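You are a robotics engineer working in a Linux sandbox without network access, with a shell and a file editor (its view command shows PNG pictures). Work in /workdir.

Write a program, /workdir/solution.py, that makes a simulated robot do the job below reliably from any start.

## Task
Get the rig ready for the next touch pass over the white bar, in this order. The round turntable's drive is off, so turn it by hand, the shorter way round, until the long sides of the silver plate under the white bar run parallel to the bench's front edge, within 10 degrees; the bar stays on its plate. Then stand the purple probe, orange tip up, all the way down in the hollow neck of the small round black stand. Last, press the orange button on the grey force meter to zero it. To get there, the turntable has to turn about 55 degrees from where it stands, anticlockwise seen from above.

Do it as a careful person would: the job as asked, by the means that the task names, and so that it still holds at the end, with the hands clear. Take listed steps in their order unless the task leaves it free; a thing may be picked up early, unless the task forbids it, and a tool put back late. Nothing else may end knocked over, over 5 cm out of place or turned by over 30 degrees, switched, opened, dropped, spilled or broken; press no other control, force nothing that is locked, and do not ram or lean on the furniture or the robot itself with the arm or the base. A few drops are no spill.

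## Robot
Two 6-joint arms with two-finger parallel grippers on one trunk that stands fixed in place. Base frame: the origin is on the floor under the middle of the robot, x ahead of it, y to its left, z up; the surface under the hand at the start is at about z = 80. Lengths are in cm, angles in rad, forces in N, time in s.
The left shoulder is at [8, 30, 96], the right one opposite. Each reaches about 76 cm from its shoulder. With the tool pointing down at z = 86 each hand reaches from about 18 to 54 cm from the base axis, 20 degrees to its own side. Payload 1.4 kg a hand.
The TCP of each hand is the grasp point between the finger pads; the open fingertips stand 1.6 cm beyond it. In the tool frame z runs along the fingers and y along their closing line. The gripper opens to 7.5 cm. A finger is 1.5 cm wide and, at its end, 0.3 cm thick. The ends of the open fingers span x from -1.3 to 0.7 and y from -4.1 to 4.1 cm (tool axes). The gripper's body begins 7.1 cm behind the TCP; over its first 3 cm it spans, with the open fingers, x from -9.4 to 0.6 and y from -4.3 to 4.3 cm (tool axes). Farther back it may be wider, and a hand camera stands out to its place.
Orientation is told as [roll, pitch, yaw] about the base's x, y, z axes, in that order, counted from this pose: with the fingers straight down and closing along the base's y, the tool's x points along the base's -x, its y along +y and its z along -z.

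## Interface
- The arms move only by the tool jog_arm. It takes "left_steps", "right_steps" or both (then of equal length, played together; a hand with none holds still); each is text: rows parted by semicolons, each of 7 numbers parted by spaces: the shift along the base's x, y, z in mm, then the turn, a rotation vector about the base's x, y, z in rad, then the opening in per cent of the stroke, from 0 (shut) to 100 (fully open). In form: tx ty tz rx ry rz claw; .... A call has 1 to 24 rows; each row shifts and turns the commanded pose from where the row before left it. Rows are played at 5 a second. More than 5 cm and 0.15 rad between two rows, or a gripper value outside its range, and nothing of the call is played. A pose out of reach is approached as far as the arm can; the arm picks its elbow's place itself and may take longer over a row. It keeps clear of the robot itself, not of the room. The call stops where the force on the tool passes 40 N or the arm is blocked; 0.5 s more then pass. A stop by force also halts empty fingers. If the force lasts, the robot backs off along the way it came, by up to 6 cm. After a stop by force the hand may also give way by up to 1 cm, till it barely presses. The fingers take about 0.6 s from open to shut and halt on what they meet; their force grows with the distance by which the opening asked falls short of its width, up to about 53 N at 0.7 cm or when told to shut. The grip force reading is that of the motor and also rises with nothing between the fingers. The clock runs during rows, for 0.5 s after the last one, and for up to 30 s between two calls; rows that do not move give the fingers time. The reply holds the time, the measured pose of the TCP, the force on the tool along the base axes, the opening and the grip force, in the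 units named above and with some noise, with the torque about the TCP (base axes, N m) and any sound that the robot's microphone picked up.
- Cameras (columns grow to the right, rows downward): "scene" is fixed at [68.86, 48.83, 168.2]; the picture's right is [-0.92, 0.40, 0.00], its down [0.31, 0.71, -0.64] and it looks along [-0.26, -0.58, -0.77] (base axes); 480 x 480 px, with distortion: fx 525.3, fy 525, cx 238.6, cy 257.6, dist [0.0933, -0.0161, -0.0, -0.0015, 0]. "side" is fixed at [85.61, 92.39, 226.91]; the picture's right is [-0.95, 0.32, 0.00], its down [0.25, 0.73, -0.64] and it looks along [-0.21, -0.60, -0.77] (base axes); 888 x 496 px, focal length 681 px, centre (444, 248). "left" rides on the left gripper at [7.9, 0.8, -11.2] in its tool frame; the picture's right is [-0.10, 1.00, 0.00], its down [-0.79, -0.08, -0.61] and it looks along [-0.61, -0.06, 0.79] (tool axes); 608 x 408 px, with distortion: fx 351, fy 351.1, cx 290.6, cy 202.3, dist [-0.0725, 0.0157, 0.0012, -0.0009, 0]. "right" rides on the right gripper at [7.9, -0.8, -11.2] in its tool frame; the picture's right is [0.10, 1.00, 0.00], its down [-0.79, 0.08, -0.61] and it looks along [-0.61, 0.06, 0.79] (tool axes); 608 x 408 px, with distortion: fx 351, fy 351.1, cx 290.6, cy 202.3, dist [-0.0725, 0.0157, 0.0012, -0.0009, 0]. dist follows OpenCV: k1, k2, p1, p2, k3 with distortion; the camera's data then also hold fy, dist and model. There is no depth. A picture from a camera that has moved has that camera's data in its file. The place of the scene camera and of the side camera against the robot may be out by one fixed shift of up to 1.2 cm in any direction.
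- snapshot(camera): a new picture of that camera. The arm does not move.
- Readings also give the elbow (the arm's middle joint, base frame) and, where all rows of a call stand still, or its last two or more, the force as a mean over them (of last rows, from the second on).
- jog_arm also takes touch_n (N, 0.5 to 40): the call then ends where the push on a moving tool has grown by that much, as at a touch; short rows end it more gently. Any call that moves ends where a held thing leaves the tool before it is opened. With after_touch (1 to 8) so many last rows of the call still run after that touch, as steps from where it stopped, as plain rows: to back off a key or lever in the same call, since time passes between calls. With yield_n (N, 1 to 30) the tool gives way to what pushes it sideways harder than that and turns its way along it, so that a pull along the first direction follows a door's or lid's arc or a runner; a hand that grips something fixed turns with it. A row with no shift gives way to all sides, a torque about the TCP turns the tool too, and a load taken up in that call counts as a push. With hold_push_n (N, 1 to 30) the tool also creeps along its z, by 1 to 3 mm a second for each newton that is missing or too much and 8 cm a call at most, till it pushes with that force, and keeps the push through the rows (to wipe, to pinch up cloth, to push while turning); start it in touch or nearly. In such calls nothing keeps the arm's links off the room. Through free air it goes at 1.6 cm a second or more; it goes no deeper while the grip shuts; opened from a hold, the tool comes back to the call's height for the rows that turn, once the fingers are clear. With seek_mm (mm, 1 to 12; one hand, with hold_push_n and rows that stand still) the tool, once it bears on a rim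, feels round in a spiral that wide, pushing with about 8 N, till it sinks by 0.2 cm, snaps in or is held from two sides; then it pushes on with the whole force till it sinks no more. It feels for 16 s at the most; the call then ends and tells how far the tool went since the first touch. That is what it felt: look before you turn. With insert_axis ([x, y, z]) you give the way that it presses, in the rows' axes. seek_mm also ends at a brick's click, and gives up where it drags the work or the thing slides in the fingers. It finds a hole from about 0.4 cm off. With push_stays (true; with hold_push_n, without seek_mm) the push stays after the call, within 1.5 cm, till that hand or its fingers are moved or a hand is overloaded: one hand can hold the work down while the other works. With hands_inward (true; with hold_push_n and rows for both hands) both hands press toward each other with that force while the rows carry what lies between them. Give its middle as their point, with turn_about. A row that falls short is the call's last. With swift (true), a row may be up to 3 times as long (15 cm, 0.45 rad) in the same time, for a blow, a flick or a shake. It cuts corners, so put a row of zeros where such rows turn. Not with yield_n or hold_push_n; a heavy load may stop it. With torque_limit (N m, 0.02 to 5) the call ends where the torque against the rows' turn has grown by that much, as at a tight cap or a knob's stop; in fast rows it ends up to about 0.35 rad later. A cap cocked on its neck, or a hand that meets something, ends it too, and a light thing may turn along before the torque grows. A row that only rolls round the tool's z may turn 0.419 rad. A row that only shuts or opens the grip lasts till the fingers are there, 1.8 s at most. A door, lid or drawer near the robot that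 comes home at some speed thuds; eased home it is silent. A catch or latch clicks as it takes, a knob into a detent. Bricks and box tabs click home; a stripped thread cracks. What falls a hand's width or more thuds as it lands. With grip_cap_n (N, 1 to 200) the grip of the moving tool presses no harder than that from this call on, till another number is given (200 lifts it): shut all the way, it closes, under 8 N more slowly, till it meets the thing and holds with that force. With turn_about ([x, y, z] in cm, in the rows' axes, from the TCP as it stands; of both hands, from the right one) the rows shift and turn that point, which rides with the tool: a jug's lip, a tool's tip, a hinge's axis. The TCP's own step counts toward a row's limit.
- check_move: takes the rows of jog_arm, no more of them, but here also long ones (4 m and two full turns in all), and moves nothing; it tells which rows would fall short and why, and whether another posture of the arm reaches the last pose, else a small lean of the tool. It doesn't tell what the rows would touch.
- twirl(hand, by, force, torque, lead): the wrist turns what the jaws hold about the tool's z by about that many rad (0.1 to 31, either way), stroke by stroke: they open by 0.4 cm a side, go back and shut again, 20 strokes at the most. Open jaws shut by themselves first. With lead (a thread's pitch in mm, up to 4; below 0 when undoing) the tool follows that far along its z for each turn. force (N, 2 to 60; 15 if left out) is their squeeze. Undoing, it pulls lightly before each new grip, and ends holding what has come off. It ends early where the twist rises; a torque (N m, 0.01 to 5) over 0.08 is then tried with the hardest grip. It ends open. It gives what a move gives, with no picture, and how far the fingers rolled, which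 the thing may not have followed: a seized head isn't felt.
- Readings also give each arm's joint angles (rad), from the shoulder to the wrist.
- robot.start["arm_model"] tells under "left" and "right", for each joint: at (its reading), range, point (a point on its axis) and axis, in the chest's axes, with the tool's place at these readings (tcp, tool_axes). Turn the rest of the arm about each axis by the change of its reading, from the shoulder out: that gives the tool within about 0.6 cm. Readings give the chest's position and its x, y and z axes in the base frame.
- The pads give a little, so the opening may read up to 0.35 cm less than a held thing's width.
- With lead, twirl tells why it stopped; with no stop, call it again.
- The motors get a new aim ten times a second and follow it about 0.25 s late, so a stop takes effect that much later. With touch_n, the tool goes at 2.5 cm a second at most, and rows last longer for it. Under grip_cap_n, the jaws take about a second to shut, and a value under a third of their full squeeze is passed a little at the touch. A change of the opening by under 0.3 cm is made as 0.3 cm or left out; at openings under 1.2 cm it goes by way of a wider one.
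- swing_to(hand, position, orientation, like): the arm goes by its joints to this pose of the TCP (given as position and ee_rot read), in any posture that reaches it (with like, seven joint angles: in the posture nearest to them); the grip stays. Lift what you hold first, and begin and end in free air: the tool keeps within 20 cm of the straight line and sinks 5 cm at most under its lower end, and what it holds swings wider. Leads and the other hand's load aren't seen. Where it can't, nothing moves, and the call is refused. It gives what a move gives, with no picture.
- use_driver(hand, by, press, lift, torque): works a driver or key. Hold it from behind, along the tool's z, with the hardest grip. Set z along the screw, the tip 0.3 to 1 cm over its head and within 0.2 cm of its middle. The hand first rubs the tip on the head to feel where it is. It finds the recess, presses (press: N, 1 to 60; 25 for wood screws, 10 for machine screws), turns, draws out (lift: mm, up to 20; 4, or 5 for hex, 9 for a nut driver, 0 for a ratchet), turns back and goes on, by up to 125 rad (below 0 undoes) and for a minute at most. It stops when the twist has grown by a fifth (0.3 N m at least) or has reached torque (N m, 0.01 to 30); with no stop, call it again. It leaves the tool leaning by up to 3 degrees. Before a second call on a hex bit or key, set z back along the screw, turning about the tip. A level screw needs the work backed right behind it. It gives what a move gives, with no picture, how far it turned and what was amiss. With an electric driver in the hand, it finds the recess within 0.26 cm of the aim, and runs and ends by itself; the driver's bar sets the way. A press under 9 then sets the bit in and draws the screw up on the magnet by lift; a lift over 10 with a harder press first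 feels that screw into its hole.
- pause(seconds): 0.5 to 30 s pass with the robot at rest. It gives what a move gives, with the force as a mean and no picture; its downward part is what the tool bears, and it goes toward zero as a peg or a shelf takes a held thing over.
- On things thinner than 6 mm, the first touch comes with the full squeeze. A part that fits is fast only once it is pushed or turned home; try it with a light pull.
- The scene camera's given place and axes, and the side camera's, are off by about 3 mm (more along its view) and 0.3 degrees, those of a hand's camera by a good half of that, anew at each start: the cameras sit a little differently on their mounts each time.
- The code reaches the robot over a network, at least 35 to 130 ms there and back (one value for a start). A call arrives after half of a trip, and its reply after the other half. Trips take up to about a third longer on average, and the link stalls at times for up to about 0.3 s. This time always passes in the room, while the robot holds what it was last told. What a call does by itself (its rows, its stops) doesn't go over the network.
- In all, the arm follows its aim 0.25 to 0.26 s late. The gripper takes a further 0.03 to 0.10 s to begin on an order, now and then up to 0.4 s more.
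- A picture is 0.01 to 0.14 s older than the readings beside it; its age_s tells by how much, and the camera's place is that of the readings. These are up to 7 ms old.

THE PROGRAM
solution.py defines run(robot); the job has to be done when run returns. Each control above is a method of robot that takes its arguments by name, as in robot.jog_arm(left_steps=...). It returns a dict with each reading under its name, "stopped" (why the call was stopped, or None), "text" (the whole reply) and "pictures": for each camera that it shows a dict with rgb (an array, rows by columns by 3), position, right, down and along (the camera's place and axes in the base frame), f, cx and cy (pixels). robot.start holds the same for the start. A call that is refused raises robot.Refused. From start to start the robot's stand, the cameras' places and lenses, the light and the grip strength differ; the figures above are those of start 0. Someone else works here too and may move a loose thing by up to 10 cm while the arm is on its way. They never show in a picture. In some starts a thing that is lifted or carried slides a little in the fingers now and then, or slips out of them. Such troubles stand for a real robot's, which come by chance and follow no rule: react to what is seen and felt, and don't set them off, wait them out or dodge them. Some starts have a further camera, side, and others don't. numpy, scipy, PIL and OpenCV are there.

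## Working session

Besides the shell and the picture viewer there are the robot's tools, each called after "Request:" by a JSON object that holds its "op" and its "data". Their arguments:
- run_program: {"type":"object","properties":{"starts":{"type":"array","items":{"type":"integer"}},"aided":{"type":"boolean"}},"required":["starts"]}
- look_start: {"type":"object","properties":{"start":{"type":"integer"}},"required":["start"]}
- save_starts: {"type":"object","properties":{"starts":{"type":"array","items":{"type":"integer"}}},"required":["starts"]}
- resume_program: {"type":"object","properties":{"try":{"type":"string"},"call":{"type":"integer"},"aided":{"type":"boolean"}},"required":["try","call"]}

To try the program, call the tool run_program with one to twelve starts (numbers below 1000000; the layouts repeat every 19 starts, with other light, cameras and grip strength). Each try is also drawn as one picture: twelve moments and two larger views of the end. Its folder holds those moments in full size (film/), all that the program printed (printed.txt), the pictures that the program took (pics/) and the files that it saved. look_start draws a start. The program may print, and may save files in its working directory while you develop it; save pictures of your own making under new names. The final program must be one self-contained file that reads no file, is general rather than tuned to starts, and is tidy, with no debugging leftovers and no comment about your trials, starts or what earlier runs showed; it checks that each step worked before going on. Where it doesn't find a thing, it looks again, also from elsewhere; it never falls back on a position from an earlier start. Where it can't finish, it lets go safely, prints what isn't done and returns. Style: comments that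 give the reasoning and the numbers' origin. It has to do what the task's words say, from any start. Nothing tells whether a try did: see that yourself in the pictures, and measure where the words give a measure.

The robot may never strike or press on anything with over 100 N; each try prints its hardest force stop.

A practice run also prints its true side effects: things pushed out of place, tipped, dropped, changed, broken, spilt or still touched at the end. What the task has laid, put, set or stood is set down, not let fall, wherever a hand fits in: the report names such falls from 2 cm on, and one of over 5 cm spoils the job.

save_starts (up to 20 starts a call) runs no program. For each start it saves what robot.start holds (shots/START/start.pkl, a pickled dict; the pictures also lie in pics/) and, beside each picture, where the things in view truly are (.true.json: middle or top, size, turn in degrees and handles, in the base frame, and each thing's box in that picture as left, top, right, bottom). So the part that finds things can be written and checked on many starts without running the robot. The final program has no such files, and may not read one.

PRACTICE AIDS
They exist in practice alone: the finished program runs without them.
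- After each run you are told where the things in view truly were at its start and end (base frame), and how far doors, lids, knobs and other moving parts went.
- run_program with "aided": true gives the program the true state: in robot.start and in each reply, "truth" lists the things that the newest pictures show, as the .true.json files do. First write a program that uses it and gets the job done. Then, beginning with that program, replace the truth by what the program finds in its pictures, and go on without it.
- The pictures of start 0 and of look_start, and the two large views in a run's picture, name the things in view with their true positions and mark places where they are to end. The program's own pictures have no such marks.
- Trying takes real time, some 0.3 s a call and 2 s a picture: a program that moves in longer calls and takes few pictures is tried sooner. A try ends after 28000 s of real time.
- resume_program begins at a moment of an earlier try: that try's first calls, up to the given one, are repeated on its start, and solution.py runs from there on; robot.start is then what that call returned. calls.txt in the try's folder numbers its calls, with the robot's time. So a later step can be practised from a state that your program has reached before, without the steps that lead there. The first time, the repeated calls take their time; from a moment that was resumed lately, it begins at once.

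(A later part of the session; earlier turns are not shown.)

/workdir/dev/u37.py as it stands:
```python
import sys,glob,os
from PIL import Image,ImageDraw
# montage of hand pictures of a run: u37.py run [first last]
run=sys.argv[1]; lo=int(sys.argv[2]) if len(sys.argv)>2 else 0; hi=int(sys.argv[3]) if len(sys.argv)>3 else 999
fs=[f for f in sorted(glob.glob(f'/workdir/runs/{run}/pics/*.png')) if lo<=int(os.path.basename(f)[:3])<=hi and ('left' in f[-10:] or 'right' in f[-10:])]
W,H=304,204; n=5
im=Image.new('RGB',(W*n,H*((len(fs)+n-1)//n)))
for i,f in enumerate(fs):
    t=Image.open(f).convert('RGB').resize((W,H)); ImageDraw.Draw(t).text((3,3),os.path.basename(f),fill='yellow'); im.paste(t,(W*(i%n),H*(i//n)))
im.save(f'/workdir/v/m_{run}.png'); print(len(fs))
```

Request:
{"op": "run_program", "data": {"starts": [5000,5001,5002,5003,5004,5005,5006,5007,5008,5009,5010,5011]}}

```text
start 5000: the program ran to its end; ended at 155 s after 108 calls; force stops 0; side effects: none; picture: runs/059_start5000/film.png
truly, at the start (base frame, cm): turntable middle [75.2, 4.7, 90.9], turned to 35.0 degrees (shut 0.0, open 90.0); touch probe middle [38.6, 15.0, 80.8], turned -90.0 degrees; probe stand well top [45.0, -5.0, 80.8], turned -90.0 degrees; tare button middle [62.5, -26.3, 85.2], slid to -0.0 (shut 0.0, open 0.4); rubber tip middle [32.1, 15.0, 80.8], turned -90.0 degrees; log button middle [58.7, -28.5, 85.2], slid to -0.0 (shut 0.0, open 0.4); plus jog button middle [59.2, 32.3, 85.6], slid to -0.0 (shut 0.0, open 0.4); minus jog button middle [59.2, 36.3, 85.6], slid to -0.0 (shut 0.0, open 0.4); unit dial middle [61.3, -35.3, 85.7], turned to -40.0 degrees (shut -40.0, open 40.0); sweep button middle [59.2, 40.7, 85.6], slid to -0.0 (shut 0.0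, open 0.4); clear button middle [62.5, -30.7, 85.2], slid to -0.0 (shut 0.0, open 0.4); meter switch middle [61.3, -21.7, 85.7], turned to 60.0 degrees (shut 0.0, open 60.0); stop knob middle [64.3, 29.9, 87.9], slid to 0.0 (shut 0.0, open 0.8); home button middle [59.2, 44.7, 85.6], slid to -0.0 (shut 0.0, open 0.4); 20 g test weight middle [59.0, -46.3, 81.9], turned -90.0 degrees; probe stand middle [45.0, -5.0, 82.7], turned -90.0 degrees
truly, at the end (base frame, cm): turntable middle [75.4, 5.0, 90.9], turned to 93.3 degrees (shut 0.0, open 90.0); touch probe middle [45.1, -5.1, 87.2], turned -165.0 degrees; probe stand well top [45.1, -5.2, 80.8], turned -90.0 degrees; tare button middle [62.5, -26.3, 85.2], slid to -0.0 (shut 0.0, open 0.4); home button middle [59.2, 44.7, 85.6], slid to -0.0 (shut 0.0, open 0.4); sweep button middle [59.2, 40.7, 85.6], slid to -0.0 (shut 0.0, open 0.4); go button middle [59.2, 48.7, 85.6], slid to -0.0 (shut 0.0, open 0.4); minus jog button middle [59.2, 36.3, 85.6], slid to -0.0 (shut 0.0, open 0.4); 20 g test weight middle [59.0, -46.3, 81.9], turned -90.0 degrees; 50 g test weight middle [59.0, -49.1, 82.2], turned -90.0 degrees; plus jog button middle [59.2, 32.3, 85.6], slid to -0.0 (shut 0.0, open 0.4); unit dial middle [61.3, -35.3, 85.7], turned to -40.0 degrees (shut -40.0, open 40.0); 100 g test weight middle [59.0, -52.5, 82.6], turned -90.0 degrees; log button middle [58.7, -28.5, 85.2], slid to -0.0 (shut 0.0, open 0.4); weight block middle [59.0, -51.9, 80.8], turned -90.0 degrees; 200 g test weight middle [59.0, -56.5, 83.1], turned -90.0 degrees
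truly, parts that move: turntable turns from 0 (shut) to 90 (open) degrees: 35 at the start, 31.7 to 93.3 on the way, 93.3 at the end; tare button slides from 0 (shut) to 4 (open) mm: -0 at the start, -0 to 4 on the way, -0 at the end; log button slides from 0 (shut) to 4 (open) mm: -0 at the start, -0 to -0 on the way, -0 at the end; plus jog button slides from 0 (shut) to 4 (open) mm: -0 at the start, -0 to -0 on the way, -0 at the end; minus jog button slides from 0 (shut) to 4 (open) mm: -0 at the start, -0 to -0 on the way, -0 at the end; unit dial turns from -40 (shut) to 40 (open) degrees: -40 at the start, -40 to -40 on the way, -40 at the end; sweep button slides from 0 (shut) to 4 (open) mm: -0 at the start, -0 to -0 on the way, -0 at the end; clear button slides from 0 (shut) to 4 (open) mm: -0 at the start, -0 to -0 on the way, -0 at the end
Done: plate parallel to the front edge, probe in its stand, meter zeroed.

start 5001: the program ran to its end; ended at 153 s after 108 calls; force stops 0; side effects: none; picture: runs/059_start5001/film.png
truly, at the start (base frame, cm): turntable middle [80.2, -0.3, 90.9], turned to 35.0 degrees (shut 0.0, open 90.0); touch probe middle [43.6, 10.0, 80.8], turned -90.0 degrees; probe stand well top [50.0, -10.0, 80.8], turned -90.0 degrees; tare button middle [67.5, -31.3, 85.2], slid to -0.0 (shut 0.0, open 0.4); rubber tip middle [37.1, 10.0, 80.8], turned -90.0 degrees; probe stand middle [50.0, -10.0, 82.7], turned -90.0 degrees; minus jog button middle [64.2, 31.3, 85.6], slid to -0.0 (shut 0.0, open 0.4); plus jog button middle [64.2, 27.3, 85.6], slid to -0.0 (shut 0.0, open 0.4); log button middle [63.7, -33.5, 85.2], slid to -0.0 (shut 0.0, open 0.4); sweep button middle [64.2, 35.7, 85.6], slid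 to -0.0 (shut 0.0, open 0.4); home button middle [64.2, 39.7, 85.6], slid to -0.0 (shut 0.0, open 0.4); meter switch middle [66.3, -26.7, 85.7], turned to 60.0 degrees (shut 0.0, open 60.0); go button middle [64.2, 43.7, 85.6], slid to -0.0 (shut 0.0, open 0.4); clear button middle [67.5, -35.7, 85.2], slid to -0.0 (shut 0.0, open 0.4); unit dial middle [66.3, -40.3, 85.7], turned to -40.0 degrees (shut -40.0, open 40.0); stop knob middle [69.3, 24.9, 87.9], slid to 0.0 (shut 0.0, open 0.8)
truly, at the end (base frame, cm): turntable middle [80.4, 0.0, 90.9], turned to 91.0 degrees (shut 0.0, open 90.0); touch probe middle [50.4, -9.4, 87.2], turned 173.0 degrees; probe stand well top [50.3, -9.5, 80.8], turned -90.0 degrees; tare button middle [67.5, -31.3, 85.2], slid to -0.0 (shut 0.0, open 0.4); go button middle [64.2, 43.7, 85.6], slid to -0.0 (shut 0.0, open 0.4); home button middle [64.2, 39.7, 85.6], slid to -0.0 (shut 0.0, open 0.4); log button middle [63.7, -33.5, 85.2], slid to -0.0 (shut 0.0, open 0.4); sweep button middle [64.2, 35.7, 85.6], slid to -0.0 (shut 0.0, open 0.4); unit dial middle [66.3, -40.3, 85.7], turned to -40.0 degrees (shut -40.0, open 40.0); 20 g test weight middle [64.0, -51.3, 81.9], turned -90.0 degrees; minus jog button middle [64.2, 31.3, 85.6], slid to -0.0 (shut 0.0, open 0.4); 50 g test weight middle [64.0, -54.1, 82.2], turned -90.0 degrees; clear button middle [67.5, -35.7, 85.2], slid to -0.0 (shut 0.0, open 0.4); 100 g test weight middle [64.0, -57.5, 82.6], turned -90.0 degrees; plus jog button middle [64.2, 27.3, 85.6], slid to -0.0 (shut 0.0, open 0.4); weight block middle [64.0, -56.9, 80.8], turned -90.0 degrees
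truly, parts that move: turntable turns from 0 (shut) to 90 (open) degrees: 35 at the start, 34.5 to 91.1 on the way, 91 at the end; tare button slides from 0 (shut) to 4 (open) mm: -0 at the start, -0 to 4 on the way, -0 at the end; minus jog button slides from 0 (shut) to 4 (open) mm: -0 at the start, -0 to -0 on the way, -0 at the end; plus jog button slides from 0 (shut) to 4 (open) mm: -0 at the start, -0 to -0 on the way, -0 at the end; log button slides from 0 (shut) to 4 (open) mm: -0 at the start, -0 to -0 on the way, -0 at the end; sweep button slides from 0 (shut) to 4 (open) mm: -0 at the start, -0 to -0 on the way, -0 at the end; home button slides from 0 (shut) to 4 (open) mm: -0 at the start, -0 to -0 on the way, -0 at the end; meter switch turns from 0 (shut) to 60 (open) degrees: 60 at the start, 60 to 60 on the way, 60 at the end
Done: plate parallel to the front edge, probe in its stand, meter zeroed.

start 5002: the program ran to its end; ended at 204 s after 155 calls; force stops 0; side effects: none; picture: runs/059_start5002/film.png
truly, at the start (base frame, cm): turntable middle [75.2, 9.7, 90.9], turned to 35.0 degrees (shut 0.0, open 90.0); touch probe middle [38.6, 20.0, 80.8], turned -90.0 degrees; probe stand well top [45.0, 0.0, 80.8], turned -90.0 degrees; tare button middle [62.5, -21.3, 85.2], slid to -0.0 (shut 0.0, open 0.4); rubber tip middle [32.1, 20.0, 80.8], turned -90.0 degrees; log button middle [58.7, -23.5, 85.2], slid to -0.0 (shut 0.0, open 0.4); plus jog button middle [59.2, 37.3, 85.6], slid to -0.0 (shut 0.0, open 0.4); unit dial middle [61.3, -30.3, 85.7], turned to -40.0 degrees (shut -40.0, open 40.0); minus jog button middle [59.2, 41.3, 85.6], slid to -0.0 (shut 0.0, open 0.4); 20 g test weight middle [59.0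, -41.3, 81.9], turned -90.0 degrees; clear button middle [62.5, -25.7, 85.2], slid to -0.0 (shut 0.0, open 0.4); 50 g test weight middle [59.0, -44.1, 82.2], turned -90.0 degrees; stop knob middle [64.3, 34.9, 87.9], slid to 0.0 (shut 0.0, open 0.8); sweep button middle [59.2, 45.7, 85.6], slid to -0.0 (shut 0.0, open 0.4); meter switch middle [61.3, -16.7, 85.7], turned to 60.0 degrees (shut 0.0, open 60.0); weight block middle [59.0, -46.9, 80.8], turned -90.0 degrees
truly, at the end (base frame, cm): turntable middle [75.4, 10.0, 90.9], turned to 89.9 degrees (shut 0.0, open 90.0); touch probe middle [45.1, 0.2, 87.2], turned 109.0 degrees; probe stand well top [45.0, 0.1, 80.8], turned -90.0 degrees; tare button middle [62.5, -21.3, 85.2], slid to -0.0 (shut 0.0, open 0.4); minus jog button middle [59.2, 41.3, 85.6], slid to -0.0 (shut 0.0, open 0.4); sweep button middle [59.2, 45.7, 85.6], slid to -0.0 (shut 0.0, open 0.4); plus jog button middle [59.2, 37.3, 85.6], slid to -0.0 (shut 0.0, open 0.4); 50 g test weight middle [59.0, -44.1, 82.2], turned -90.0 degrees; 100 g test weight middle [59.0, -47.5, 82.6], turned -90.0 degrees; 20 g test weight middle [59.0, -41.3, 81.9], turned -90.0 degrees; 200 g test weight middle [59.0, -51.5, 83.1], turned -90.0 degrees; weight block middle [59.0, -46.9, 80.8], turned -90.0 degrees; unit dial middle [61.3, -30.3, 85.7], turned to -40.0 degrees (shut -40.0, open 40.0); stop knob middle [64.3, 34.9, 87.9], slid to 0.0 (shut 0.0, open 0.8); 500 g test weight middle [58.5, -60.0, 83.1], turned -90.0 degrees; log button middle [58.7, -23.5, 85.2], slid to -0.0 (shut 0.0, open 0.4)
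truly, parts that move: turntable turns from 0 (shut) to 90 (open) degrees: 35 at the start, 31.6 to 94.3 on the way, 89.9 at the end; tare button slides from 0 (shut) to 4 (open) mm: -0 at the start, -0 to 4 on the way, -0 at the end; log button slides from 0 (shut) to 4 (open) mm: -0 at the start, -0 to -0 on the way, -0 at the end; plus jog button slides from 0 (shut) to 4 (open) mm: -0 at the start, -0 to -0 on the way, -0 at the end; unit dial turns from -40 (shut) to 40 (open) degrees: -40 at the start, -40 to -40 on the way, -40 at the end; minus jog button slides from 0 (shut) to 4 (open) mm: -0 at the start, -0 to -0 on the way, -0 at the end; clear button slides from 0 (shut) to 4 (open) mm: -0 at the start, -0 to -0 on the way, -0 at the end; stop knob slides from 0 (shut) to 8 (open) mm: 0 at the start, 0 to 0 on the way, 0 at the end
Done: plate parallel to the front edge, probe in its stand, meter zeroed.

start 5003: the program ran to its end; ended at 155 s after 109 calls; force stops 0; side effects: none; picture: runs/059_start5003/film.png
truly, at the start (base frame, cm): turntable middle [80.2, 4.7, 90.9], turned to 35.0 degrees (shut 0.0, open 90.0); touch probe middle [43.6, 15.0, 80.8], turned -90.0 degrees; probe stand well top [50.0, -5.0, 80.8], turned -90.0 degrees; tare button middle [67.5, -26.3, 85.2], slid to -0.0 (shut 0.0, open 0.4); rubber tip middle [37.1, 15.0, 80.8], turned -90.0 degrees; log button middle [63.7, -28.5, 85.2], slid to -0.0 (shut 0.0, open 0.4); plus jog button middle [64.2, 32.3, 85.6], slid to -0.0 (shut 0.0, open 0.4); minus jog button middle [64.2, 36.3, 85.6], slid to -0.0 (shut 0.0, open 0.4); sweep button middle [64.2, 40.7, 85.6], slid to -0.0 (shut 0.0, open 0.4); unit dial middle [66.3, -35.3, 85.7],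 turned to -40.0 degrees (shut -40.0, open 40.0); clear button middle [67.5, -30.7, 85.2], slid to -0.0 (shut 0.0, open 0.4); meter switch middle [66.3, -21.7, 85.7], turned to 60.0 degrees (shut 0.0, open 60.0); probe stand middle [50.0, -5.0, 82.7], turned -90.0 degrees; home button middle [64.2, 44.7, 85.6], slid to -0.0 (shut 0.0, open 0.4); stop knob middle [69.3, 29.9, 87.9], slid to 0.0 (shut 0.0, open 0.8); 20 g test weight middle [64.0, -46.3, 81.9], turned -90.0 degrees
truly, at the end (base frame, cm): turntable middle [80.4, 5.0, 90.9], turned to 91.5 degrees (shut 0.0, open 90.0); touch probe middle [50.2, -4.9, 87.2], turned 111.0 degrees; probe stand well top [50.1, -5.0, 80.8], turned -90.0 degrees; tare button middle [67.5, -26.3, 85.2], slid to -0.0 (shut 0.0, open 0.4); home button middle [64.2, 44.7, 85.6], slid to -0.0 (shut 0.0, open 0.4); sweep button middle [64.2, 40.7, 85.6], slid to -0.0 (shut 0.0, open 0.4); go button middle [64.2, 48.7, 85.6], slid to -0.0 (shut 0.0, open 0.4); minus jog button middle [64.2, 36.3, 85.6], slid to -0.0 (shut 0.0, open 0.4); 20 g test weight middle [64.0, -46.3, 81.9], turned -90.0 degrees; 50 g test weight middle [64.0, -49.1, 82.2], turned -90.0 degrees; plus jog button middle [64.2, 32.3, 85.6], slid to -0.0 (shut 0.0, open 0.4); 100 g test weight middle [64.0, -52.5, 82.6], turned -90.0 degrees; unit dial middle [66.3, -35.3, 85.7], turned to -40.0 degrees (shut -40.0, open 40.0); log button middle [63.7, -28.5, 85.2], slid to -0.0 (shut 0.0, open 0.4); weight block middle [64.0, -51.9, 80.8], turned -90.0 degrees; 200 g test weight middle [64.0, -56.5, 83.1], turned -90.0 degrees
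truly, parts that move: turntable turns from 0 (shut) to 90 (open) degrees: 35 at the start, 32.4 to 91.5 on the way, 91.5 at the end; tare button slides from 0 (shut) to 4 (open) mm: -0 at the start, -0 to 4 on the way, -0 at the end; log button slides from 0 (shut) to 4 (open) mm: -0 at the start, -0 to -0 on the way, -0 at the end; plus jog button slides from 0 (shut) to 4 (open) mm: -0 at the start, -0 to -0 on the way, -0 at the end; minus jog button slides from 0 (shut) to 4 (open) mm: -0 at the start, -0 to -0 on the way, -0 at the end; sweep button slides from 0 (shut) to 4 (open) mm: -0 at the start, -0 to -0 on the way, -0 at the end; unit dial turns from -40 (shut) to 40 (open) degrees: -40 at the start, -40 to -40 on the way, -40 at the end; clear button slides from 0 (shut) to 4 (open) mm: -0 at the start, -0 to -0 on the way, -0 at the end
Done: plate parallel to the front edge, probe in its stand, meter zeroed.

start 5004: the program ran to its end; ended at 149 s after 106 calls; force stops 0; side effects: none; picture: runs/059_start5004/film.png
truly, at the start (base frame, cm): turntable middle [75.2, 4.7, 90.9], turned to 35.0 degrees (shut 0.0, open 90.0); touch probe middle [38.6, 15.0, 80.8], turned -90.0 degrees; probe stand well top [45.0, -5.0, 80.8], turned -90.0 degrees; tare button middle [62.5, -26.3, 85.2], slid to -0.0 (shut 0.0, open 0.4); rubber tip middle [32.1, 15.0, 80.8], turned -90.0 degrees; log button middle [58.7, -28.5, 85.2], slid to -0.0 (shut 0.0, open 0.4); plus jog button middle [59.2, 32.3, 85.6], slid to -0.0 (shut 0.0, open 0.4); minus jog button middle [59.2, 36.3, 85.6], slid to -0.0 (shut 0.0, open 0.4); unit dial middle [61.3, -35.3, 85.7], turned to -40.0 degrees (shut -40.0, open 40.0); sweep button middle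 [59.2, 40.7, 85.6], slid to -0.0 (shut 0.0, open 0.4); clear button middle [62.5, -30.7, 85.2], slid to -0.0 (shut 0.0, open 0.4); meter switch middle [61.3, -21.7, 85.7], turned to 60.0 degrees (shut 0.0, open 60.0); home button middle [59.2, 44.7, 85.6], slid to -0.0 (shut 0.0, open 0.4); stop knob middle [64.3, 29.9, 87.9], slid to 0.0 (shut 0.0, open 0.8); 20 g test weight middle [59.0, -46.3, 81.9], turned -90.0 degrees; probe stand middle [45.0, -5.0, 82.7], turned -90.0 degrees
truly, at the end (base frame, cm): turntable middle [75.4, 5.0, 90.9], turned to 90.8 degrees (shut 0.0, open 90.0); touch probe middle [44.9, -4.8, 87.2], turned -170.0 degrees; probe stand well top [45.0, -5.0, 80.8], turned -90.0 degrees; tare button middle [62.5, -26.3, 85.2], slid to -0.0 (shut 0.0, open 0.4); home button middle [59.2, 44.7, 85.6], slid to -0.0 (shut 0.0, open 0.4); sweep button middle [59.2, 40.7, 85.6], slid to -0.0 (shut 0.0, open 0.4); go button middle [59.2, 48.7, 85.6], slid to -0.0 (shut 0.0, open 0.4); minus jog button middle [59.2, 36.3, 85.6], slid to -0.0 (shut 0.0, open 0.4); 20 g test weight middle [59.0, -46.3, 81.9], turned -90.0 degrees; plus jog button middle [59.2, 32.3, 85.6], slid to -0.0 (shut 0.0, open 0.4); 50 g test weight middle [59.0, -49.1, 82.2], turned -90.0 degrees; unit dial middle [61.3, -35.3, 85.7], turned to -40.0 degrees (shut -40.0, open 40.0); 100 g test weight middle [59.0, -52.5, 82.6], turned -90.0 degrees; log button middle [58.7, -28.5, 85.2], slid to -0.0 (shut 0.0, open 0.4); weight block middle [59.0, -51.9, 80.8], turned -90.0 degrees; 200 g test weight middle [59.0, -56.5, 83.1], turned -90.0 degrees
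truly, parts that move: turntable turns from 0 (shut) to 90 (open) degrees: 35 at the start, 32.3 to 90.8 on the way, 90.8 at the end; tare button slides from 0 (shut) to 4 (open) mm: -0 at the start, -0 to 4 on the way, -0 at the end; log button slides from 0 (shut) to 4 (open) mm: -0 at the start, -0 to -0 on the way, -0 at the end; plus jog button slides from 0 (shut) to 4 (open) mm: -0 at the start, -0 to -0 on the way, -0 at the end; minus jog button slides from 0 (shut) to 4 (open) mm: -0 at the start, -0 to -0 on the way, -0 at the end; unit dial turns from -40 (shut) to 40 (open) degrees: -40 at the start, -40 to -40 on the way, -40 at the end; sweep button slides from 0 (shut) to 4 (open) mm: -0 at the start, -0 to -0 on the way, -0 at the end; clear button slides from 0 (shut) to 4 (open) mm: -0 at the start, -0 to -0 on the way, -0 at the end
Done: plate parallel to the front edge, probe in its stand, meter zeroed.

start 5005: the program ran to its end; ended at 144 s after 105 calls; force stops 0; side effects: none; picture: runs/059_start5005/film.png
truly, at the start (base frame, cm): turntable middle [80.2, -0.3, 90.9], turned to 35.0 degrees (shut 0.0, open 90.0); touch probe middle [43.6, 10.0, 80.8], turned -90.0 degrees; probe stand well top [50.0, -10.0, 80.8], turned -90.0 degrees; tare button middle [67.5, -31.3, 85.2], slid to -0.0 (shut 0.0, open 0.4); rubber tip middle [37.1, 10.0, 80.8], turned -90.0 degrees; probe stand middle [50.0, -10.0, 82.7], turned -90.0 degrees; log button middle [63.7, -33.5, 85.2], slid to -0.0 (shut 0.0, open 0.4); minus jog button middle [64.2, 31.3, 85.6], slid to -0.0 (shut 0.0, open 0.4); plus jog button middle [64.2, 27.3, 85.6], slid to -0.0 (shut 0.0, open 0.4); sweep button middle [64.2, 35.7, 85.6], slid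 to -0.0 (shut 0.0, open 0.4); home button middle [64.2, 39.7, 85.6], slid to -0.0 (shut 0.0, open 0.4); meter switch middle [66.3, -26.7, 85.7], turned to 60.0 degrees (shut 0.0, open 60.0); go button middle [64.2, 43.7, 85.6], slid to -0.0 (shut 0.0, open 0.4); clear button middle [67.5, -35.7, 85.2], slid to -0.0 (shut 0.0, open 0.4); unit dial middle [66.3, -40.3, 85.7], turned to -40.0 degrees (shut -40.0, open 40.0); stop knob middle [69.3, 24.9, 87.9], slid to 0.0 (shut 0.0, open 0.8)
truly, at the end (base frame, cm): turntable middle [80.4, 0.0, 90.9], turned to 91.7 degrees (shut 0.0, open 90.0); touch probe middle [50.0, -9.9, 87.2], turned -168.0 degrees; probe stand well top [50.0, -9.9, 80.8], turned -90.0 degrees; tare button middle [67.5, -31.3, 85.2], slid to -0.0 (shut 0.0, open 0.4); go button middle [64.2, 43.7, 85.6], slid to -0.0 (shut 0.0, open 0.4); home button middle [64.2, 39.7, 85.6], slid to -0.0 (shut 0.0, open 0.4); sweep button middle [64.2, 35.7, 85.6], slid to -0.0 (shut 0.0, open 0.4); log button middle [63.7, -33.5, 85.2], slid to -0.0 (shut 0.0, open 0.4); minus jog button middle [64.2, 31.3, 85.6], slid to -0.0 (shut 0.0, open 0.4); unit dial middle [66.3, -40.3, 85.7], turned to -40.0 degrees (shut -40.0, open 40.0); 20 g test weight middle [64.0, -51.3, 81.9], turned -90.0 degrees; plus jog button middle [64.2, 27.3, 85.6], slid to -0.0 (shut 0.0, open 0.4); 50 g test weight middle [64.0, -54.1, 82.2], turned -90.0 degrees; clear button middle [67.5, -35.7, 85.2], slid to -0.0 (shut 0.0, open 0.4); drive switch middle [68.9, 43.3, 86.1], turned to 0.0 degrees (shut 0.0, open 60.0); 100 g test weight middle [64.0, -57.5, 82.6], turned -90.0 degrees
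truly, parts that move: turntable turns from 0 (shut) to 90 (open) degrees: 35 at the start, 34.2 to 91.9 on the way, 91.7 at the end; tare button slides from 0 (shut) to 4 (open) mm: -0 at the start, -0 to 4 on the way, -0 at the end; log button slides from 0 (shut) to 4 (open) mm: -0 at the start, -0 to -0 on the way, -0 at the end; minus jog button slides from 0 (shut) to 4 (open) mm: -0 at the start, -0 to -0 on the way, -0 at the end; plus jog button slides from 0 (shut) to 4 (open) mm: -0 at the start, -0 to -0 on the way, -0 at the end; sweep button slides from 0 (shut) to 4 (open) mm: -0 at the start, -0 to -0 on the way, -0 at the end; home button slides from 0 (shut) to 4 (open) mm: -0 at the start, -0 to -0 on the way, -0 at the end; meter switch turns from 0 (shut) to 60 (open) degrees: 60 at the start, 60 to 60 on the way, 60 at the end
Done: plate parallel to the front edge, probe in its stand, meter zeroed.

start 5006: the program ran to its end; ended at 156 s after 107 calls; force stops 0; side effects: none; picture: runs/059_start5006/film.png
truly, at the start (base frame, cm): turntable middle [75.2, 9.7, 90.9], turned to 35.0 degrees (shut 0.0, open 90.0); touch probe middle [38.6, 20.0, 80.8], turned -90.0 degrees; probe stand well top [45.0, 0.0, 80.8], turned -90.0 degrees; tare button middle [62.5, -21.3, 85.2], slid to -0.0 (shut 0.0, open 0.4); rubber tip middle [32.1, 20.0, 80.8], turned -90.0 degrees; log button middle [58.7, -23.5, 85.2], slid to -0.0 (shut 0.0, open 0.4); plus jog button middle [59.2, 37.3, 85.6], slid to -0.0 (shut 0.0, open 0.4); unit dial middle [61.3, -30.3, 85.7], turned to -40.0 degrees (shut -40.0, open 40.0); minus jog button middle [59.2, 41.3, 85.6], slid to -0.0 (shut 0.0, open 0.4); clear button middle [62.5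, -25.7, 85.2], slid to -0.0 (shut 0.0, open 0.4); 20 g test weight middle [59.0, -41.3, 81.9], turned -90.0 degrees; 50 g test weight middle [59.0, -44.1, 82.2], turned -90.0 degrees; stop knob middle [64.3, 34.9, 87.9], slid to 0.0 (shut 0.0, open 0.8); meter switch middle [61.3, -16.7, 85.7], turned to 60.0 degrees (shut 0.0, open 60.0); sweep button middle [59.2, 45.7, 85.6], slid to -0.0 (shut 0.0, open 0.4); weight block middle [59.0, -46.9, 80.8], turned -90.0 degrees
truly, at the end (base frame, cm): turntable middle [75.4, 10.0, 90.9], turned to 91.2 degrees (shut 0.0, open 90.0); touch probe middle [45.2, 0.0, 87.2], turned 120.0 degrees; probe stand well top [45.1, 0.0, 80.8], turned -90.0 degrees; tare button middle [62.5, -21.3, 85.2], slid to -0.0 (shut 0.0, open 0.4); minus jog button middle [59.2, 41.3, 85.6], slid to -0.0 (shut 0.0, open 0.4); sweep button middle [59.2, 45.7, 85.6], slid to -0.0 (shut 0.0, open 0.4); plus jog button middle [59.2, 37.3, 85.6], slid to -0.0 (shut 0.0, open 0.4); home button middle [59.2, 49.7, 85.6], slid to -0.0 (shut 0.0, open 0.4); 50 g test weight middle [59.0, -44.1, 82.2], turned -90.0 degrees; 20 g test weight middle [59.0, -41.3, 81.9], turned -90.0 degrees; 100 g test weight middle [59.0, -47.5, 82.6], turned -90.0 degrees; go button middle [59.2, 53.7, 85.6], slid to -0.0 (shut 0.0, open 0.4); 200 g test weight middle [59.0, -51.5, 83.1], turned -90.0 degrees; weight block middle [59.0, -46.9, 80.8], turned -90.0 degrees; unit dial middle [61.3, -30.3, 85.7], turned to -40.0 degrees (shut -40.0, open 40.0); speed dial middle [63.9, 47.3, 86.1], turned to 40.0 degrees (shut -40.0, open 40.0)
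truly, parts that move: turntable turns from 0 (shut) to 90 (open) degrees: 35 at the start, 32.2 to 91.2 on the way, 91.2 at the end; tare button slides from 0 (shut) to 4 (open) mm: -0 at the start, -0 to 4 on the way, -0 at the end; log button slides from 0 (shut) to 4 (open) mm: -0 at the start, -0 to -0 on the way, -0 at the end; plus jog button slides from 0 (shut) to 4 (open) mm: -0 at the start, -0 to -0 on the way, -0 at the end; unit dial turns from -40 (shut) to 40 (open) degrees: -40 at the start, -40 to -40 on the way, -40 at the end; minus jog button slides from 0 (shut) to 4 (open) mm: -0 at the start, -0 to -0 on the way, -0 at the end; clear button slides from 0 (shut) to 4 (open) mm: -0 at the start, -0 to -0 on the way, -0 at the end; stop knob slides from 0 (shut) to 8 (open) mm: 0 at the start, 0 to 0 on the way, 0 at the end
Done: plate parallel to the front edge, probe in its stand, meter zeroed.

start 5007: the program ran to its end; ended at 154 s after 111 calls; force stops 0; side effects: none; picture: runs/059_start5007/film.png
truly, at the start (base frame, cm): turntable middle [80.2, 4.7, 90.9], turned to 35.0 degrees (shut 0.0, open 90.0); touch probe middle [43.6, 15.0, 80.8], turned -90.0 degrees; probe stand well top [50.0, -5.0, 80.8], turned -90.0 degrees; tare button middle [67.5, -26.3, 85.2], slid to -0.0 (shut 0.0, open 0.4); rubber tip middle [37.1, 15.0, 80.8], turned -90.0 degrees; log button middle [63.7, -28.5, 85.2], slid to -0.0 (shut 0.0, open 0.4); plus jog button middle [64.2, 32.3, 85.6], slid to -0.0 (shut 0.0, open 0.4); minus jog button middle [64.2, 36.3, 85.6], slid to -0.0 (shut 0.0, open 0.4); sweep button middle [64.2, 40.7, 85.6], slid to -0.0 (shut 0.0, open 0.4); unit dial middle [66.3, -35.3, 85.7],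 turned to -40.0 degrees (shut -40.0, open 40.0); clear button middle [67.5, -30.7, 85.2], slid to -0.0 (shut 0.0, open 0.4); meter switch middle [66.3, -21.7, 85.7], turned to 60.0 degrees (shut 0.0, open 60.0); probe stand middle [50.0, -5.0, 82.7], turned -90.0 degrees; home button middle [64.2, 44.7, 85.6], slid to -0.0 (shut 0.0, open 0.4); stop knob middle [69.3, 29.9, 87.9], slid to 0.0 (shut 0.0, open 0.8); 20 g test weight middle [64.0, -46.3, 81.9], turned -90.0 degrees
truly, at the end (base frame, cm): turntable middle [80.4, 5.0, 90.9], turned to 88.4 degrees (shut 0.0, open 90.0); touch probe middle [50.1, -4.8, 87.2], turned 178.0 degrees; probe stand well top [50.0, -5.0, 80.8], turned -90.0 degrees; tare button middle [67.5, -26.3, 85.2], slid to -0.0 (shut 0.0, open 0.4); home button middle [64.2, 44.7, 85.6], slid to -0.0 (shut 0.0, open 0.4); sweep button middle [64.2, 40.7, 85.6], slid to -0.0 (shut 0.0, open 0.4); go button middle [64.2, 48.7, 85.6], slid to -0.0 (shut 0.0, open 0.4); minus jog button middle [64.2, 36.3, 85.6], slid to -0.0 (shut 0.0, open 0.4); 20 g test weight middle [64.0, -46.3, 81.9], turned -90.0 degrees; plus jog button middle [64.2, 32.3, 85.6], slid to -0.0 (shut 0.0, open 0.4); 50 g test weight middle [64.0, -49.1, 82.2], turned -90.0 degrees; 100 g test weight middle [64.0, -52.5, 82.6], turned -90.0 degrees; unit dial middle [66.3, -35.3, 85.7], turned to -40.0 degrees (shut -40.0, open 40.0); log button middle [63.7, -28.5, 85.2], slid to -0.0 (shut 0.0, open 0.4); weight block middle [64.0, -51.9, 80.8], turned -90.0 degrees; 200 g test weight middle [64.0, -56.5, 83.1], turned -90.0 degrees
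truly, parts that move: turntable turns from 0 (shut) to 90 (open) degrees: 35 at the start, 34.3 to 88.4 on the way, 88.4 at the end; tare button slides from 0 (shut) to 4 (open) mm: -0 at the start, -0 to 4 on the way, -0 at the end; log button slides from 0 (shut) to 4 (open) mm: -0 at the start, -0 to -0 on the way, -0 at the end; plus jog button slides from 0 (shut) to 4 (open) mm: -0 at the start, -0 to -0 on the way, -0 at the end; minus jog button slides from 0 (shut) to 4 (open) mm: -0 at the start, -0 to -0 on the way, -0 at the end; sweep button slides from 0 (shut) to 4 (open) mm: -0 at the start, -0 to -0 on the way, -0 at the end; unit dial turns from -40 (shut) to 40 (open) degrees: -40 at the start, -40 to -40 on the way, -40 at the end; clear button slides from 0 (shut) to 4 (open) mm: -0 at the start, -0 to -0 on the way, -0 at the end
Done: plate parallel to the front edge, probe in its stand, meter zeroed.

start 5008: the program ran to its end; ended at 143 s after 111 calls; force stops 0; side effects: none; picture: runs/059_start5008/film.png
truly, at the start (base frame, cm): turntable middle [75.2, 4.7, 90.9], turned to 35.0 degrees (shut 0.0, open 90.0); touch probe middle [38.6, 15.0, 80.8], turned -90.0 degrees; probe stand well top [45.0, -5.0, 80.8], turned -90.0 degrees; tare button middle [62.5, -26.3, 85.2], slid to -0.0 (shut 0.0, open 0.4); rubber tip middle [32.1, 15.0, 80.8], turned -90.0 degrees; log button middle [58.7, -28.5, 85.2], slid to -0.0 (shut 0.0, open 0.4); plus jog button middle [59.2, 32.3, 85.6], slid to -0.0 (shut 0.0, open 0.4); minus jog button middle [59.2, 36.3, 85.6], slid to -0.0 (shut 0.0, open 0.4); unit dial middle [61.3, -35.3, 85.7], turned to -40.0 degrees (shut -40.0, open 40.0); sweep button middle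 [59.2, 40.7, 85.6], slid to -0.0 (shut 0.0, open 0.4); clear button middle [62.5, -30.7, 85.2], slid to -0.0 (shut 0.0, open 0.4); meter switch middle [61.3, -21.7, 85.7], turned to 60.0 degrees (shut 0.0, open 60.0); home button middle [59.2, 44.7, 85.6], slid to -0.0 (shut 0.0, open 0.4); stop knob middle [64.3, 29.9, 87.9], slid to 0.0 (shut 0.0, open 0.8); 20 g test weight middle [59.0, -46.3, 81.9], turned -90.0 degrees; probe stand middle [45.0, -5.0, 82.7], turned -90.0 degrees
truly, at the end (base frame, cm): turntable middle [75.4, 5.0, 90.9], turned to 94.0 degrees (shut 0.0, open 90.0); touch probe middle [45.3, -4.9, 87.2], turned 110.0 degrees; probe stand well top [45.2, -5.0, 80.8], turned -89.0 degrees; tare button middle [62.5, -26.3, 85.2], slid to -0.0 (shut 0.0, open 0.4); home button middle [59.2, 44.7, 85.6], slid to -0.0 (shut 0.0, open 0.4); sweep button middle [59.2, 40.7, 85.6], slid to -0.0 (shut 0.0, open 0.4); go button middle [59.2, 48.7, 85.6], slid to -0.0 (shut 0.0, open 0.4); minus jog button middle [59.2, 36.3, 85.6], slid to -0.0 (shut 0.0, open 0.4); 20 g test weight middle [59.0, -46.3, 81.9], turned -90.0 degrees; 50 g test weight middle [59.0, -49.1, 82.2], turned -90.0 degrees; plus jog button middle [59.2, 32.3, 85.6], slid to -0.0 (shut 0.0, open 0.4); unit dial middle [61.3, -35.3, 85.7], turned to -40.0 degrees (shut -40.0, open 40.0); 100 g test weight middle [59.0, -52.5, 82.6], turned -90.0 degrees; log button middle [58.7, -28.5, 85.2], slid to -0.0 (shut 0.0, open 0.4); weight block middle [59.0, -51.9, 80.8], turned -90.0 degrees; 200 g test weight middle [59.0, -56.5, 83.1], turned -90.0 degrees
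truly, parts that move: turntable turns from 0 (shut) to 90 (open) degrees: 35 at the start, 31.8 to 94 on the way, 94 at the end; tare button slides from 0 (shut) to 4 (open) mm: -0 at the start, -0 to 4 on the way, -0 at the end; log button slides from 0 (shut) to 4 (open) mm: -0 at the start, -0 to -0 on the way, -0 at the end; plus jog button slides from 0 (shut) to 4 (open) mm: -0 at the start, -0 to -0 on the way, -0 at the end; minus jog button slides from 0 (shut) to 4 (open) mm: -0 at the start, -0 to -0 on the way, -0 at the end; unit dial turns from -40 (shut) to 40 (open) degrees: -40 at the start, -40 to -40 on the way, -40 at the end; sweep button slides from 0 (shut) to 4 (open) mm: -0 at the start, -0 to -0 on the way, -0 at the end; clear button slides from 0 (shut) to 4 (open) mm: -0 at the start, -0 to -0 on the way, -0 at the end
Done: plate parallel to the front edge, probe in its stand, meter zeroed.

start 5009: the program ran to its end; ended at 143 s after 108 calls; force stops 0; side effects: none; picture: runs/059_start5009/film.png
truly, at the start (base frame, cm): turntable middle [80.2, 4.7, 90.9], turned to 35.0 degrees (shut 0.0, open 90.0); touch probe middle [43.6, 15.0, 80.8], turned -90.0 degrees; probe stand well top [50.0, -5.0, 80.8], turned -90.0 degrees; tare button middle [67.5, -26.3, 85.2], slid to -0.0 (shut 0.0, open 0.4); rubber tip middle [37.1, 15.0, 80.8], turned -90.0 degrees; log button middle [63.7, -28.5, 85.2], slid to -0.0 (shut 0.0, open 0.4); plus jog button middle [64.2, 32.3, 85.6], slid to -0.0 (shut 0.0, open 0.4); minus jog button middle [64.2, 36.3, 85.6], slid to -0.0 (shut 0.0, open 0.4); sweep button middle [64.2, 40.7, 85.6], slid to -0.0 (shut 0.0, open 0.4); unit dial middle [66.3, -35.3, 85.7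], turned to -40.0 degrees (shut -40.0, open 40.0); clear button middle [67.5, -30.7, 85.2], slid to -0.0 (shut 0.0, open 0.4); meter switch middle [66.3, -21.7, 85.7], turned to 60.0 degrees (shut 0.0, open 60.0); probe stand middle [50.0, -5.0, 82.7], turned -90.0 degrees; home button middle [64.2, 44.7, 85.6], slid to -0.0 (shut 0.0, open 0.4); stop knob middle [69.3, 29.9, 87.9], slid to 0.0 (shut 0.0, open 0.8); 20 g test weight middle [64.0, -46.3, 81.9], turned -90.0 degrees
truly, at the end (base frame, cm): turntable middle [80.4, 5.0, 90.9], turned to 91.0 degrees (shut 0.0, open 90.0); touch probe middle [49.9, -5.1, 87.2], turned -11.0 degrees; probe stand well top [50.0, -5.0, 80.8], turned -90.0 degrees; tare button middle [67.5, -26.3, 85.2], slid to -0.0 (shut 0.0, open 0.4); home button middle [64.2, 44.7, 85.6], slid to -0.0 (shut 0.0, open 0.4); sweep button middle [64.2, 40.7, 85.6], slid to -0.0 (shut 0.0, open 0.4); go button middle [64.2, 48.7, 85.6], slid to -0.0 (shut 0.0, open 0.4); minus jog button middle [64.2, 36.3, 85.6], slid to -0.0 (shut 0.0, open 0.4); plus jog button middle [64.2, 32.3, 85.6], slid to -0.0 (shut 0.0, open 0.4); 20 g test weight middle [64.0, -46.3, 81.9], turned -90.0 degrees; 50 g test weight middle [64.0, -49.1, 82.2], turned -90.0 degrees; 100 g test weight middle [64.0, -52.5, 82.6], turned -90.0 degrees; unit dial middle [66.3, -35.3, 85.7], turned to -40.0 degrees (shut -40.0, open 40.0); log button middle [63.7, -28.5, 85.2], slid to -0.0 (shut 0.0, open 0.4); weight block middle [64.0, -51.9, 80.8], turned -90.0 degrees; 200 g test weight middle [64.0, -56.5, 83.1], turned -90.0 degrees
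truly, parts that move: turntable turns from 0 (shut) to 90 (open) degrees: 35 at the start, 34.6 to 91.1 on the way, 91 at the end; tare button slides from 0 (shut) to 4 (open) mm: -0 at the start, -0 to 4 on the way, -0 at the end; log button slides from 0 (shut) to 4 (open) mm: -0 at the start, -0 to -0 on the way, -0 at the end; plus jog button slides from 0 (shut) to 4 (open) mm: -0 at the start, -0 to -0 on the way, -0 at the end; minus jog button slides from 0 (shut) to 4 (open) mm: -0 at the start, -0 to -0 on the way, -0 at the end; sweep button slides from 0 (shut) to 4 (open) mm: -0 at the start, -0 to -0 on the way, -0 at the end; unit dial turns from -40 (shut) to 40 (open) degrees: -40 at the start, -40 to -40 on the way, -40 at the end; clear button slides from 0 (shut) to 4 (open) mm: -0 at the start, -0 to -0 on the way, -0 at the end
Done: plate parallel to the front edge, probe in its stand, meter zeroed.

start 5010: the program ran to its end; ended at 146 s after 107 calls; force stops 0; side effects: none; picture: runs/059_start5010/film.png
truly, at the start (base frame, cm): turntable middle [75.2, 4.7, 90.9], turned to 35.0 degrees (shut 0.0, open 90.0); touch probe middle [38.6, 15.0, 80.8], turned -90.0 degrees; probe stand well top [45.0, -5.0, 80.8], turned -90.0 degrees; tare button middle [62.5, -26.3, 85.2], slid to -0.0 (shut 0.0, open 0.4); rubber tip middle [32.1, 15.0, 80.8], turned -90.0 degrees; log button middle [58.7, -28.5, 85.2], slid to -0.0 (shut 0.0, open 0.4); plus jog button middle [59.2, 32.3, 85.6], slid to -0.0 (shut 0.0, open 0.4); minus jog button middle [59.2, 36.3, 85.6], slid to -0.0 (shut 0.0, open 0.4); sweep button middle [59.2, 40.7, 85.6], slid to -0.0 (shut 0.0, open 0.4); unit dial middle [61.3, -35.3, 85.7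], turned to -40.0 degrees (shut -40.0, open 40.0); clear button middle [62.5, -30.7, 85.2], slid to -0.0 (shut 0.0, open 0.4); meter switch middle [61.3, -21.7, 85.7], turned to 60.0 degrees (shut 0.0, open 60.0); home button middle [59.2, 44.7, 85.6], slid to -0.0 (shut 0.0, open 0.4); stop knob middle [64.3, 29.9, 87.9], slid to 0.0 (shut 0.0, open 0.8); 20 g test weight middle [59.0, -46.3, 81.9], turned -90.0 degrees; probe stand middle [45.0, -5.0, 82.7], turned -90.0 degrees
truly, at the end (base frame, cm): turntable middle [75.4, 5.0, 90.9], turned to 93.4 degrees (shut 0.0, open 90.0); touch probe middle [45.2, -4.5, 87.2], turned -172.0 degrees; probe stand well top [45.2, -4.6, 80.8], turned -88.0 degrees; tare button middle [62.5, -26.3, 85.2], slid to -0.0 (shut 0.0, open 0.4); home button middle [59.2, 44.7, 85.6], slid to -0.0 (shut 0.0, open 0.4); sweep button middle [59.2, 40.7, 85.6], slid to -0.0 (shut 0.0, open 0.4); go button middle [59.2, 48.7, 85.6], slid to -0.0 (shut 0.0, open 0.4); minus jog button middle [59.2, 36.3, 85.6], slid to -0.0 (shut 0.0, open 0.4); 20 g test weight middle [59.0, -46.3, 81.9], turned -90.0 degrees; 50 g test weight middle [59.0, -49.1, 82.2], turned -90.0 degrees; plus jog button middle [59.2, 32.3, 85.6], slid to -0.0 (shut 0.0, open 0.4); unit dial middle [61.3, -35.3, 85.7], turned to -40.0 degrees (shut -40.0, open 40.0); 100 g test weight middle [59.0, -52.5, 82.6], turned -90.0 degrees; log button middle [58.7, -28.5, 85.2], slid to -0.0 (shut 0.0, open 0.4); weight block middle [59.0, -51.9, 80.8], turned -90.0 degrees; 200 g test weight middle [59.0, -56.5, 83.1], turned -90.0 degrees
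truly, parts that move: turntable turns from 0 (shut) to 90 (open) degrees: 35 at the start, 31.8 to 93.4 on the way, 93.4 at the end; tare button slides from 0 (shut) to 4 (open) mm: -0 at the start, -0 to 4 on the way, -0 at the end; log button slides from 0 (shut) to 4 (open) mm: -0 at the start, -0 to -0 on the way, -0 at the end; plus jog button slides from 0 (shut) to 4 (open) mm: -0 at the start, -0 to -0 on the way, -0 at the end; minus jog button slides from 0 (shut) to 4 (open) mm: -0 at the start, -0 to -0 on the way, -0 at the end; sweep button slides from 0 (shut) to 4 (open) mm: -0 at the start, -0 to -0 on the way, -0 at the end; unit dial turns from -40 (shut) to 40 (open) degrees: -40 at the start, -40 to -40 on the way, -40 at the end; clear button slides from 0 (shut) to 4 (open) mm: -0 at the start, -0 to -0 on the way, -0 at the end
Done: plate parallel to the front edge, probe in its stand, meter zeroed.

start 5011: the program ran to its end; ended at 155 s after 111 calls; force stops 0; side effects: none; picture: runs/059_start5011/film.png
truly, at the start (base frame, cm): turntable middle [75.2, 4.7, 90.9], turned to 35.0 degrees (shut 0.0, open 90.0); touch probe middle [38.6, 15.0, 80.8], turned -90.0 degrees; probe stand well top [45.0, -5.0, 80.8], turned -90.0 degrees; tare button middle [62.5, -26.3, 85.2], slid to -0.0 (shut 0.0, open 0.4); rubber tip middle [32.1, 15.0, 80.8], turned -90.0 degrees; log button middle [58.7, -28.5, 85.2], slid to -0.0 (shut 0.0, open 0.4); plus jog button middle [59.2, 32.3, 85.6], slid to -0.0 (shut 0.0, open 0.4); minus jog button middle [59.2, 36.3, 85.6], slid to -0.0 (shut 0.0, open 0.4); unit dial middle [61.3, -35.3, 85.7], turned to -40.0 degrees (shut -40.0, open 40.0); sweep button middle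 [59.2, 40.7, 85.6], slid to -0.0 (shut 0.0, open 0.4); clear button middle [62.5, -30.7, 85.2], slid to -0.0 (shut 0.0, open 0.4); meter switch middle [61.3, -21.7, 85.7], turned to 60.0 degrees (shut 0.0, open 60.0); stop knob middle [64.3, 29.9, 87.9], slid to 0.0 (shut 0.0, open 0.8); home button middle [59.2, 44.7, 85.6], slid to -0.0 (shut 0.0, open 0.4); 20 g test weight middle [59.0, -46.3, 81.9], turned -90.0 degrees; probe stand middle [45.0, -5.0, 82.7], turned -90.0 degrees
truly, at the end (base frame, cm): turntable middle [75.4, 5.0, 90.9], turned to 92.6 degrees (shut 0.0, open 90.0); touch probe middle [45.0, -5.1, 87.2], turned 115.0 degrees; probe stand well top [44.9, -5.0, 80.8], turned -90.0 degrees; tare button middle [62.5, -26.3, 85.2], slid to -0.0 (shut 0.0, open 0.4); home button middle [59.2, 44.7, 85.6], slid to -0.0 (shut 0.0, open 0.4); sweep button middle [59.2, 40.7, 85.6], slid to -0.0 (shut 0.0, open 0.4); go button middle [59.2, 48.7, 85.6], slid to -0.0 (shut 0.0, open 0.4); minus jog button middle [59.2, 36.3, 85.6], slid to -0.0 (shut 0.0, open 0.4); 20 g test weight middle [59.0, -46.3, 81.9], turned -90.0 degrees; 50 g test weight middle [59.0, -49.1, 82.2], turned -90.0 degrees; plus jog button middle [59.2, 32.3, 85.6], slid to -0.0 (shut 0.0, open 0.4); 100 g test weight middle [59.0, -52.5, 82.6], turned -90.0 degrees; unit dial middle [61.3, -35.3, 85.7], turned to -40.0 degrees (shut -40.0, open 40.0); weight block middle [59.0, -51.9, 80.8], turned -90.0 degrees; log button middle [58.7, -28.5, 85.2], slid to -0.0 (shut 0.0, open 0.4); 200 g test weight middle [59.0, -56.5, 83.1], turned -90.0 degrees
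truly, parts that move: turntable turns from 0 (shut) to 90 (open) degrees: 35 at the start, 31.9 to 92.6 on the way, 92.6 at the end; tare button slides from 0 (shut) to 4 (open) mm: -0 at the start, -0 to 4 on the way, -0 at the end; log button slides from 0 (shut) to 4 (open) mm: -0 at the start, -0 to -0 on the way, -0 at the end; plus jog button slides from 0 (shut) to 4 (open) mm: -0 at the start, -0 to -0 on the way, -0 at the end; minus jog button slides from 0 (shut) to 4 (open) mm: -0 at the start, -0 to -0 on the way, -0 at the end; unit dial turns from -40 (shut) to 40 (open) degrees: -40 at the start, -40 to -40 on the way, -40 at the end; sweep button slides from 0 (shut) to 4 (open) mm: -0 at the start, -0 to -0 on the way, -0 at the end; clear button slides from 0 (shut) to 4 (open) mm: -0 at the start, -0 to -0 on the way, -0 at the end
Done: plate parallel to the front edge, probe in its stand, meter zeroed.
```

```bash
cd /workdir && cmp solution.py runs/059_start5011/solution.py && cmp solution.py runs/057_start4000/solution.py && echo "same file as tested"; python dev/u37.py 059_start5002 20; python - <<'E'
import glob,os
for d in sorted(glob.glob('/workdir/runs/059_start*')):
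    fs=sorted(glob.glob(f'{d}/pics/*.png'))
    print(d[-4:],' '.join(os.path.basename(f)[4] for f in fs if not os.path.basename(f).startswith('000')))
E
```

```text
same file as tested
13
5000 l s s s s s r r r r r r r s r r s r
5001 r l s s s s r r r r r r r s r r s r
5002 l s s s s s l s s s s s l l s l l l l l l l s r r s r
5003 l s s s s s s l l l l l l l s r r s r
5004 l s s s s s r r r r r r r s r r s r
5005 r s s s s s r r r r r r r s r r s r
5006 l s s s s s l l l l l l l s r r s r
5007 l s s s s r r r r r r r s r r s r
5008 l s s s s s s s s s l l l l l l s r r s s r
5009 l s s s s s s s l l l l l l l s r r s r
5010 l s s s s s r r r r r r r s r r s r
5011 l s s s s s s l l l l l l l s r r s r
```

View /workdir/v/m_059_start5002.png

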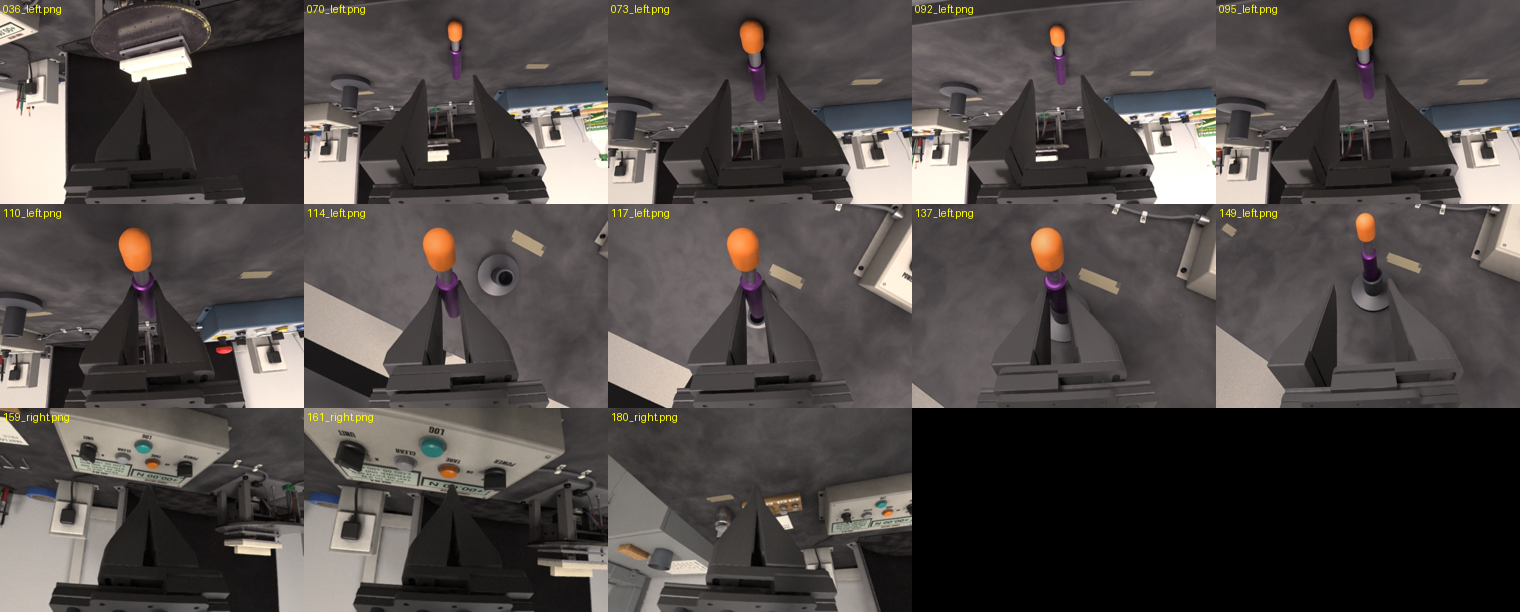

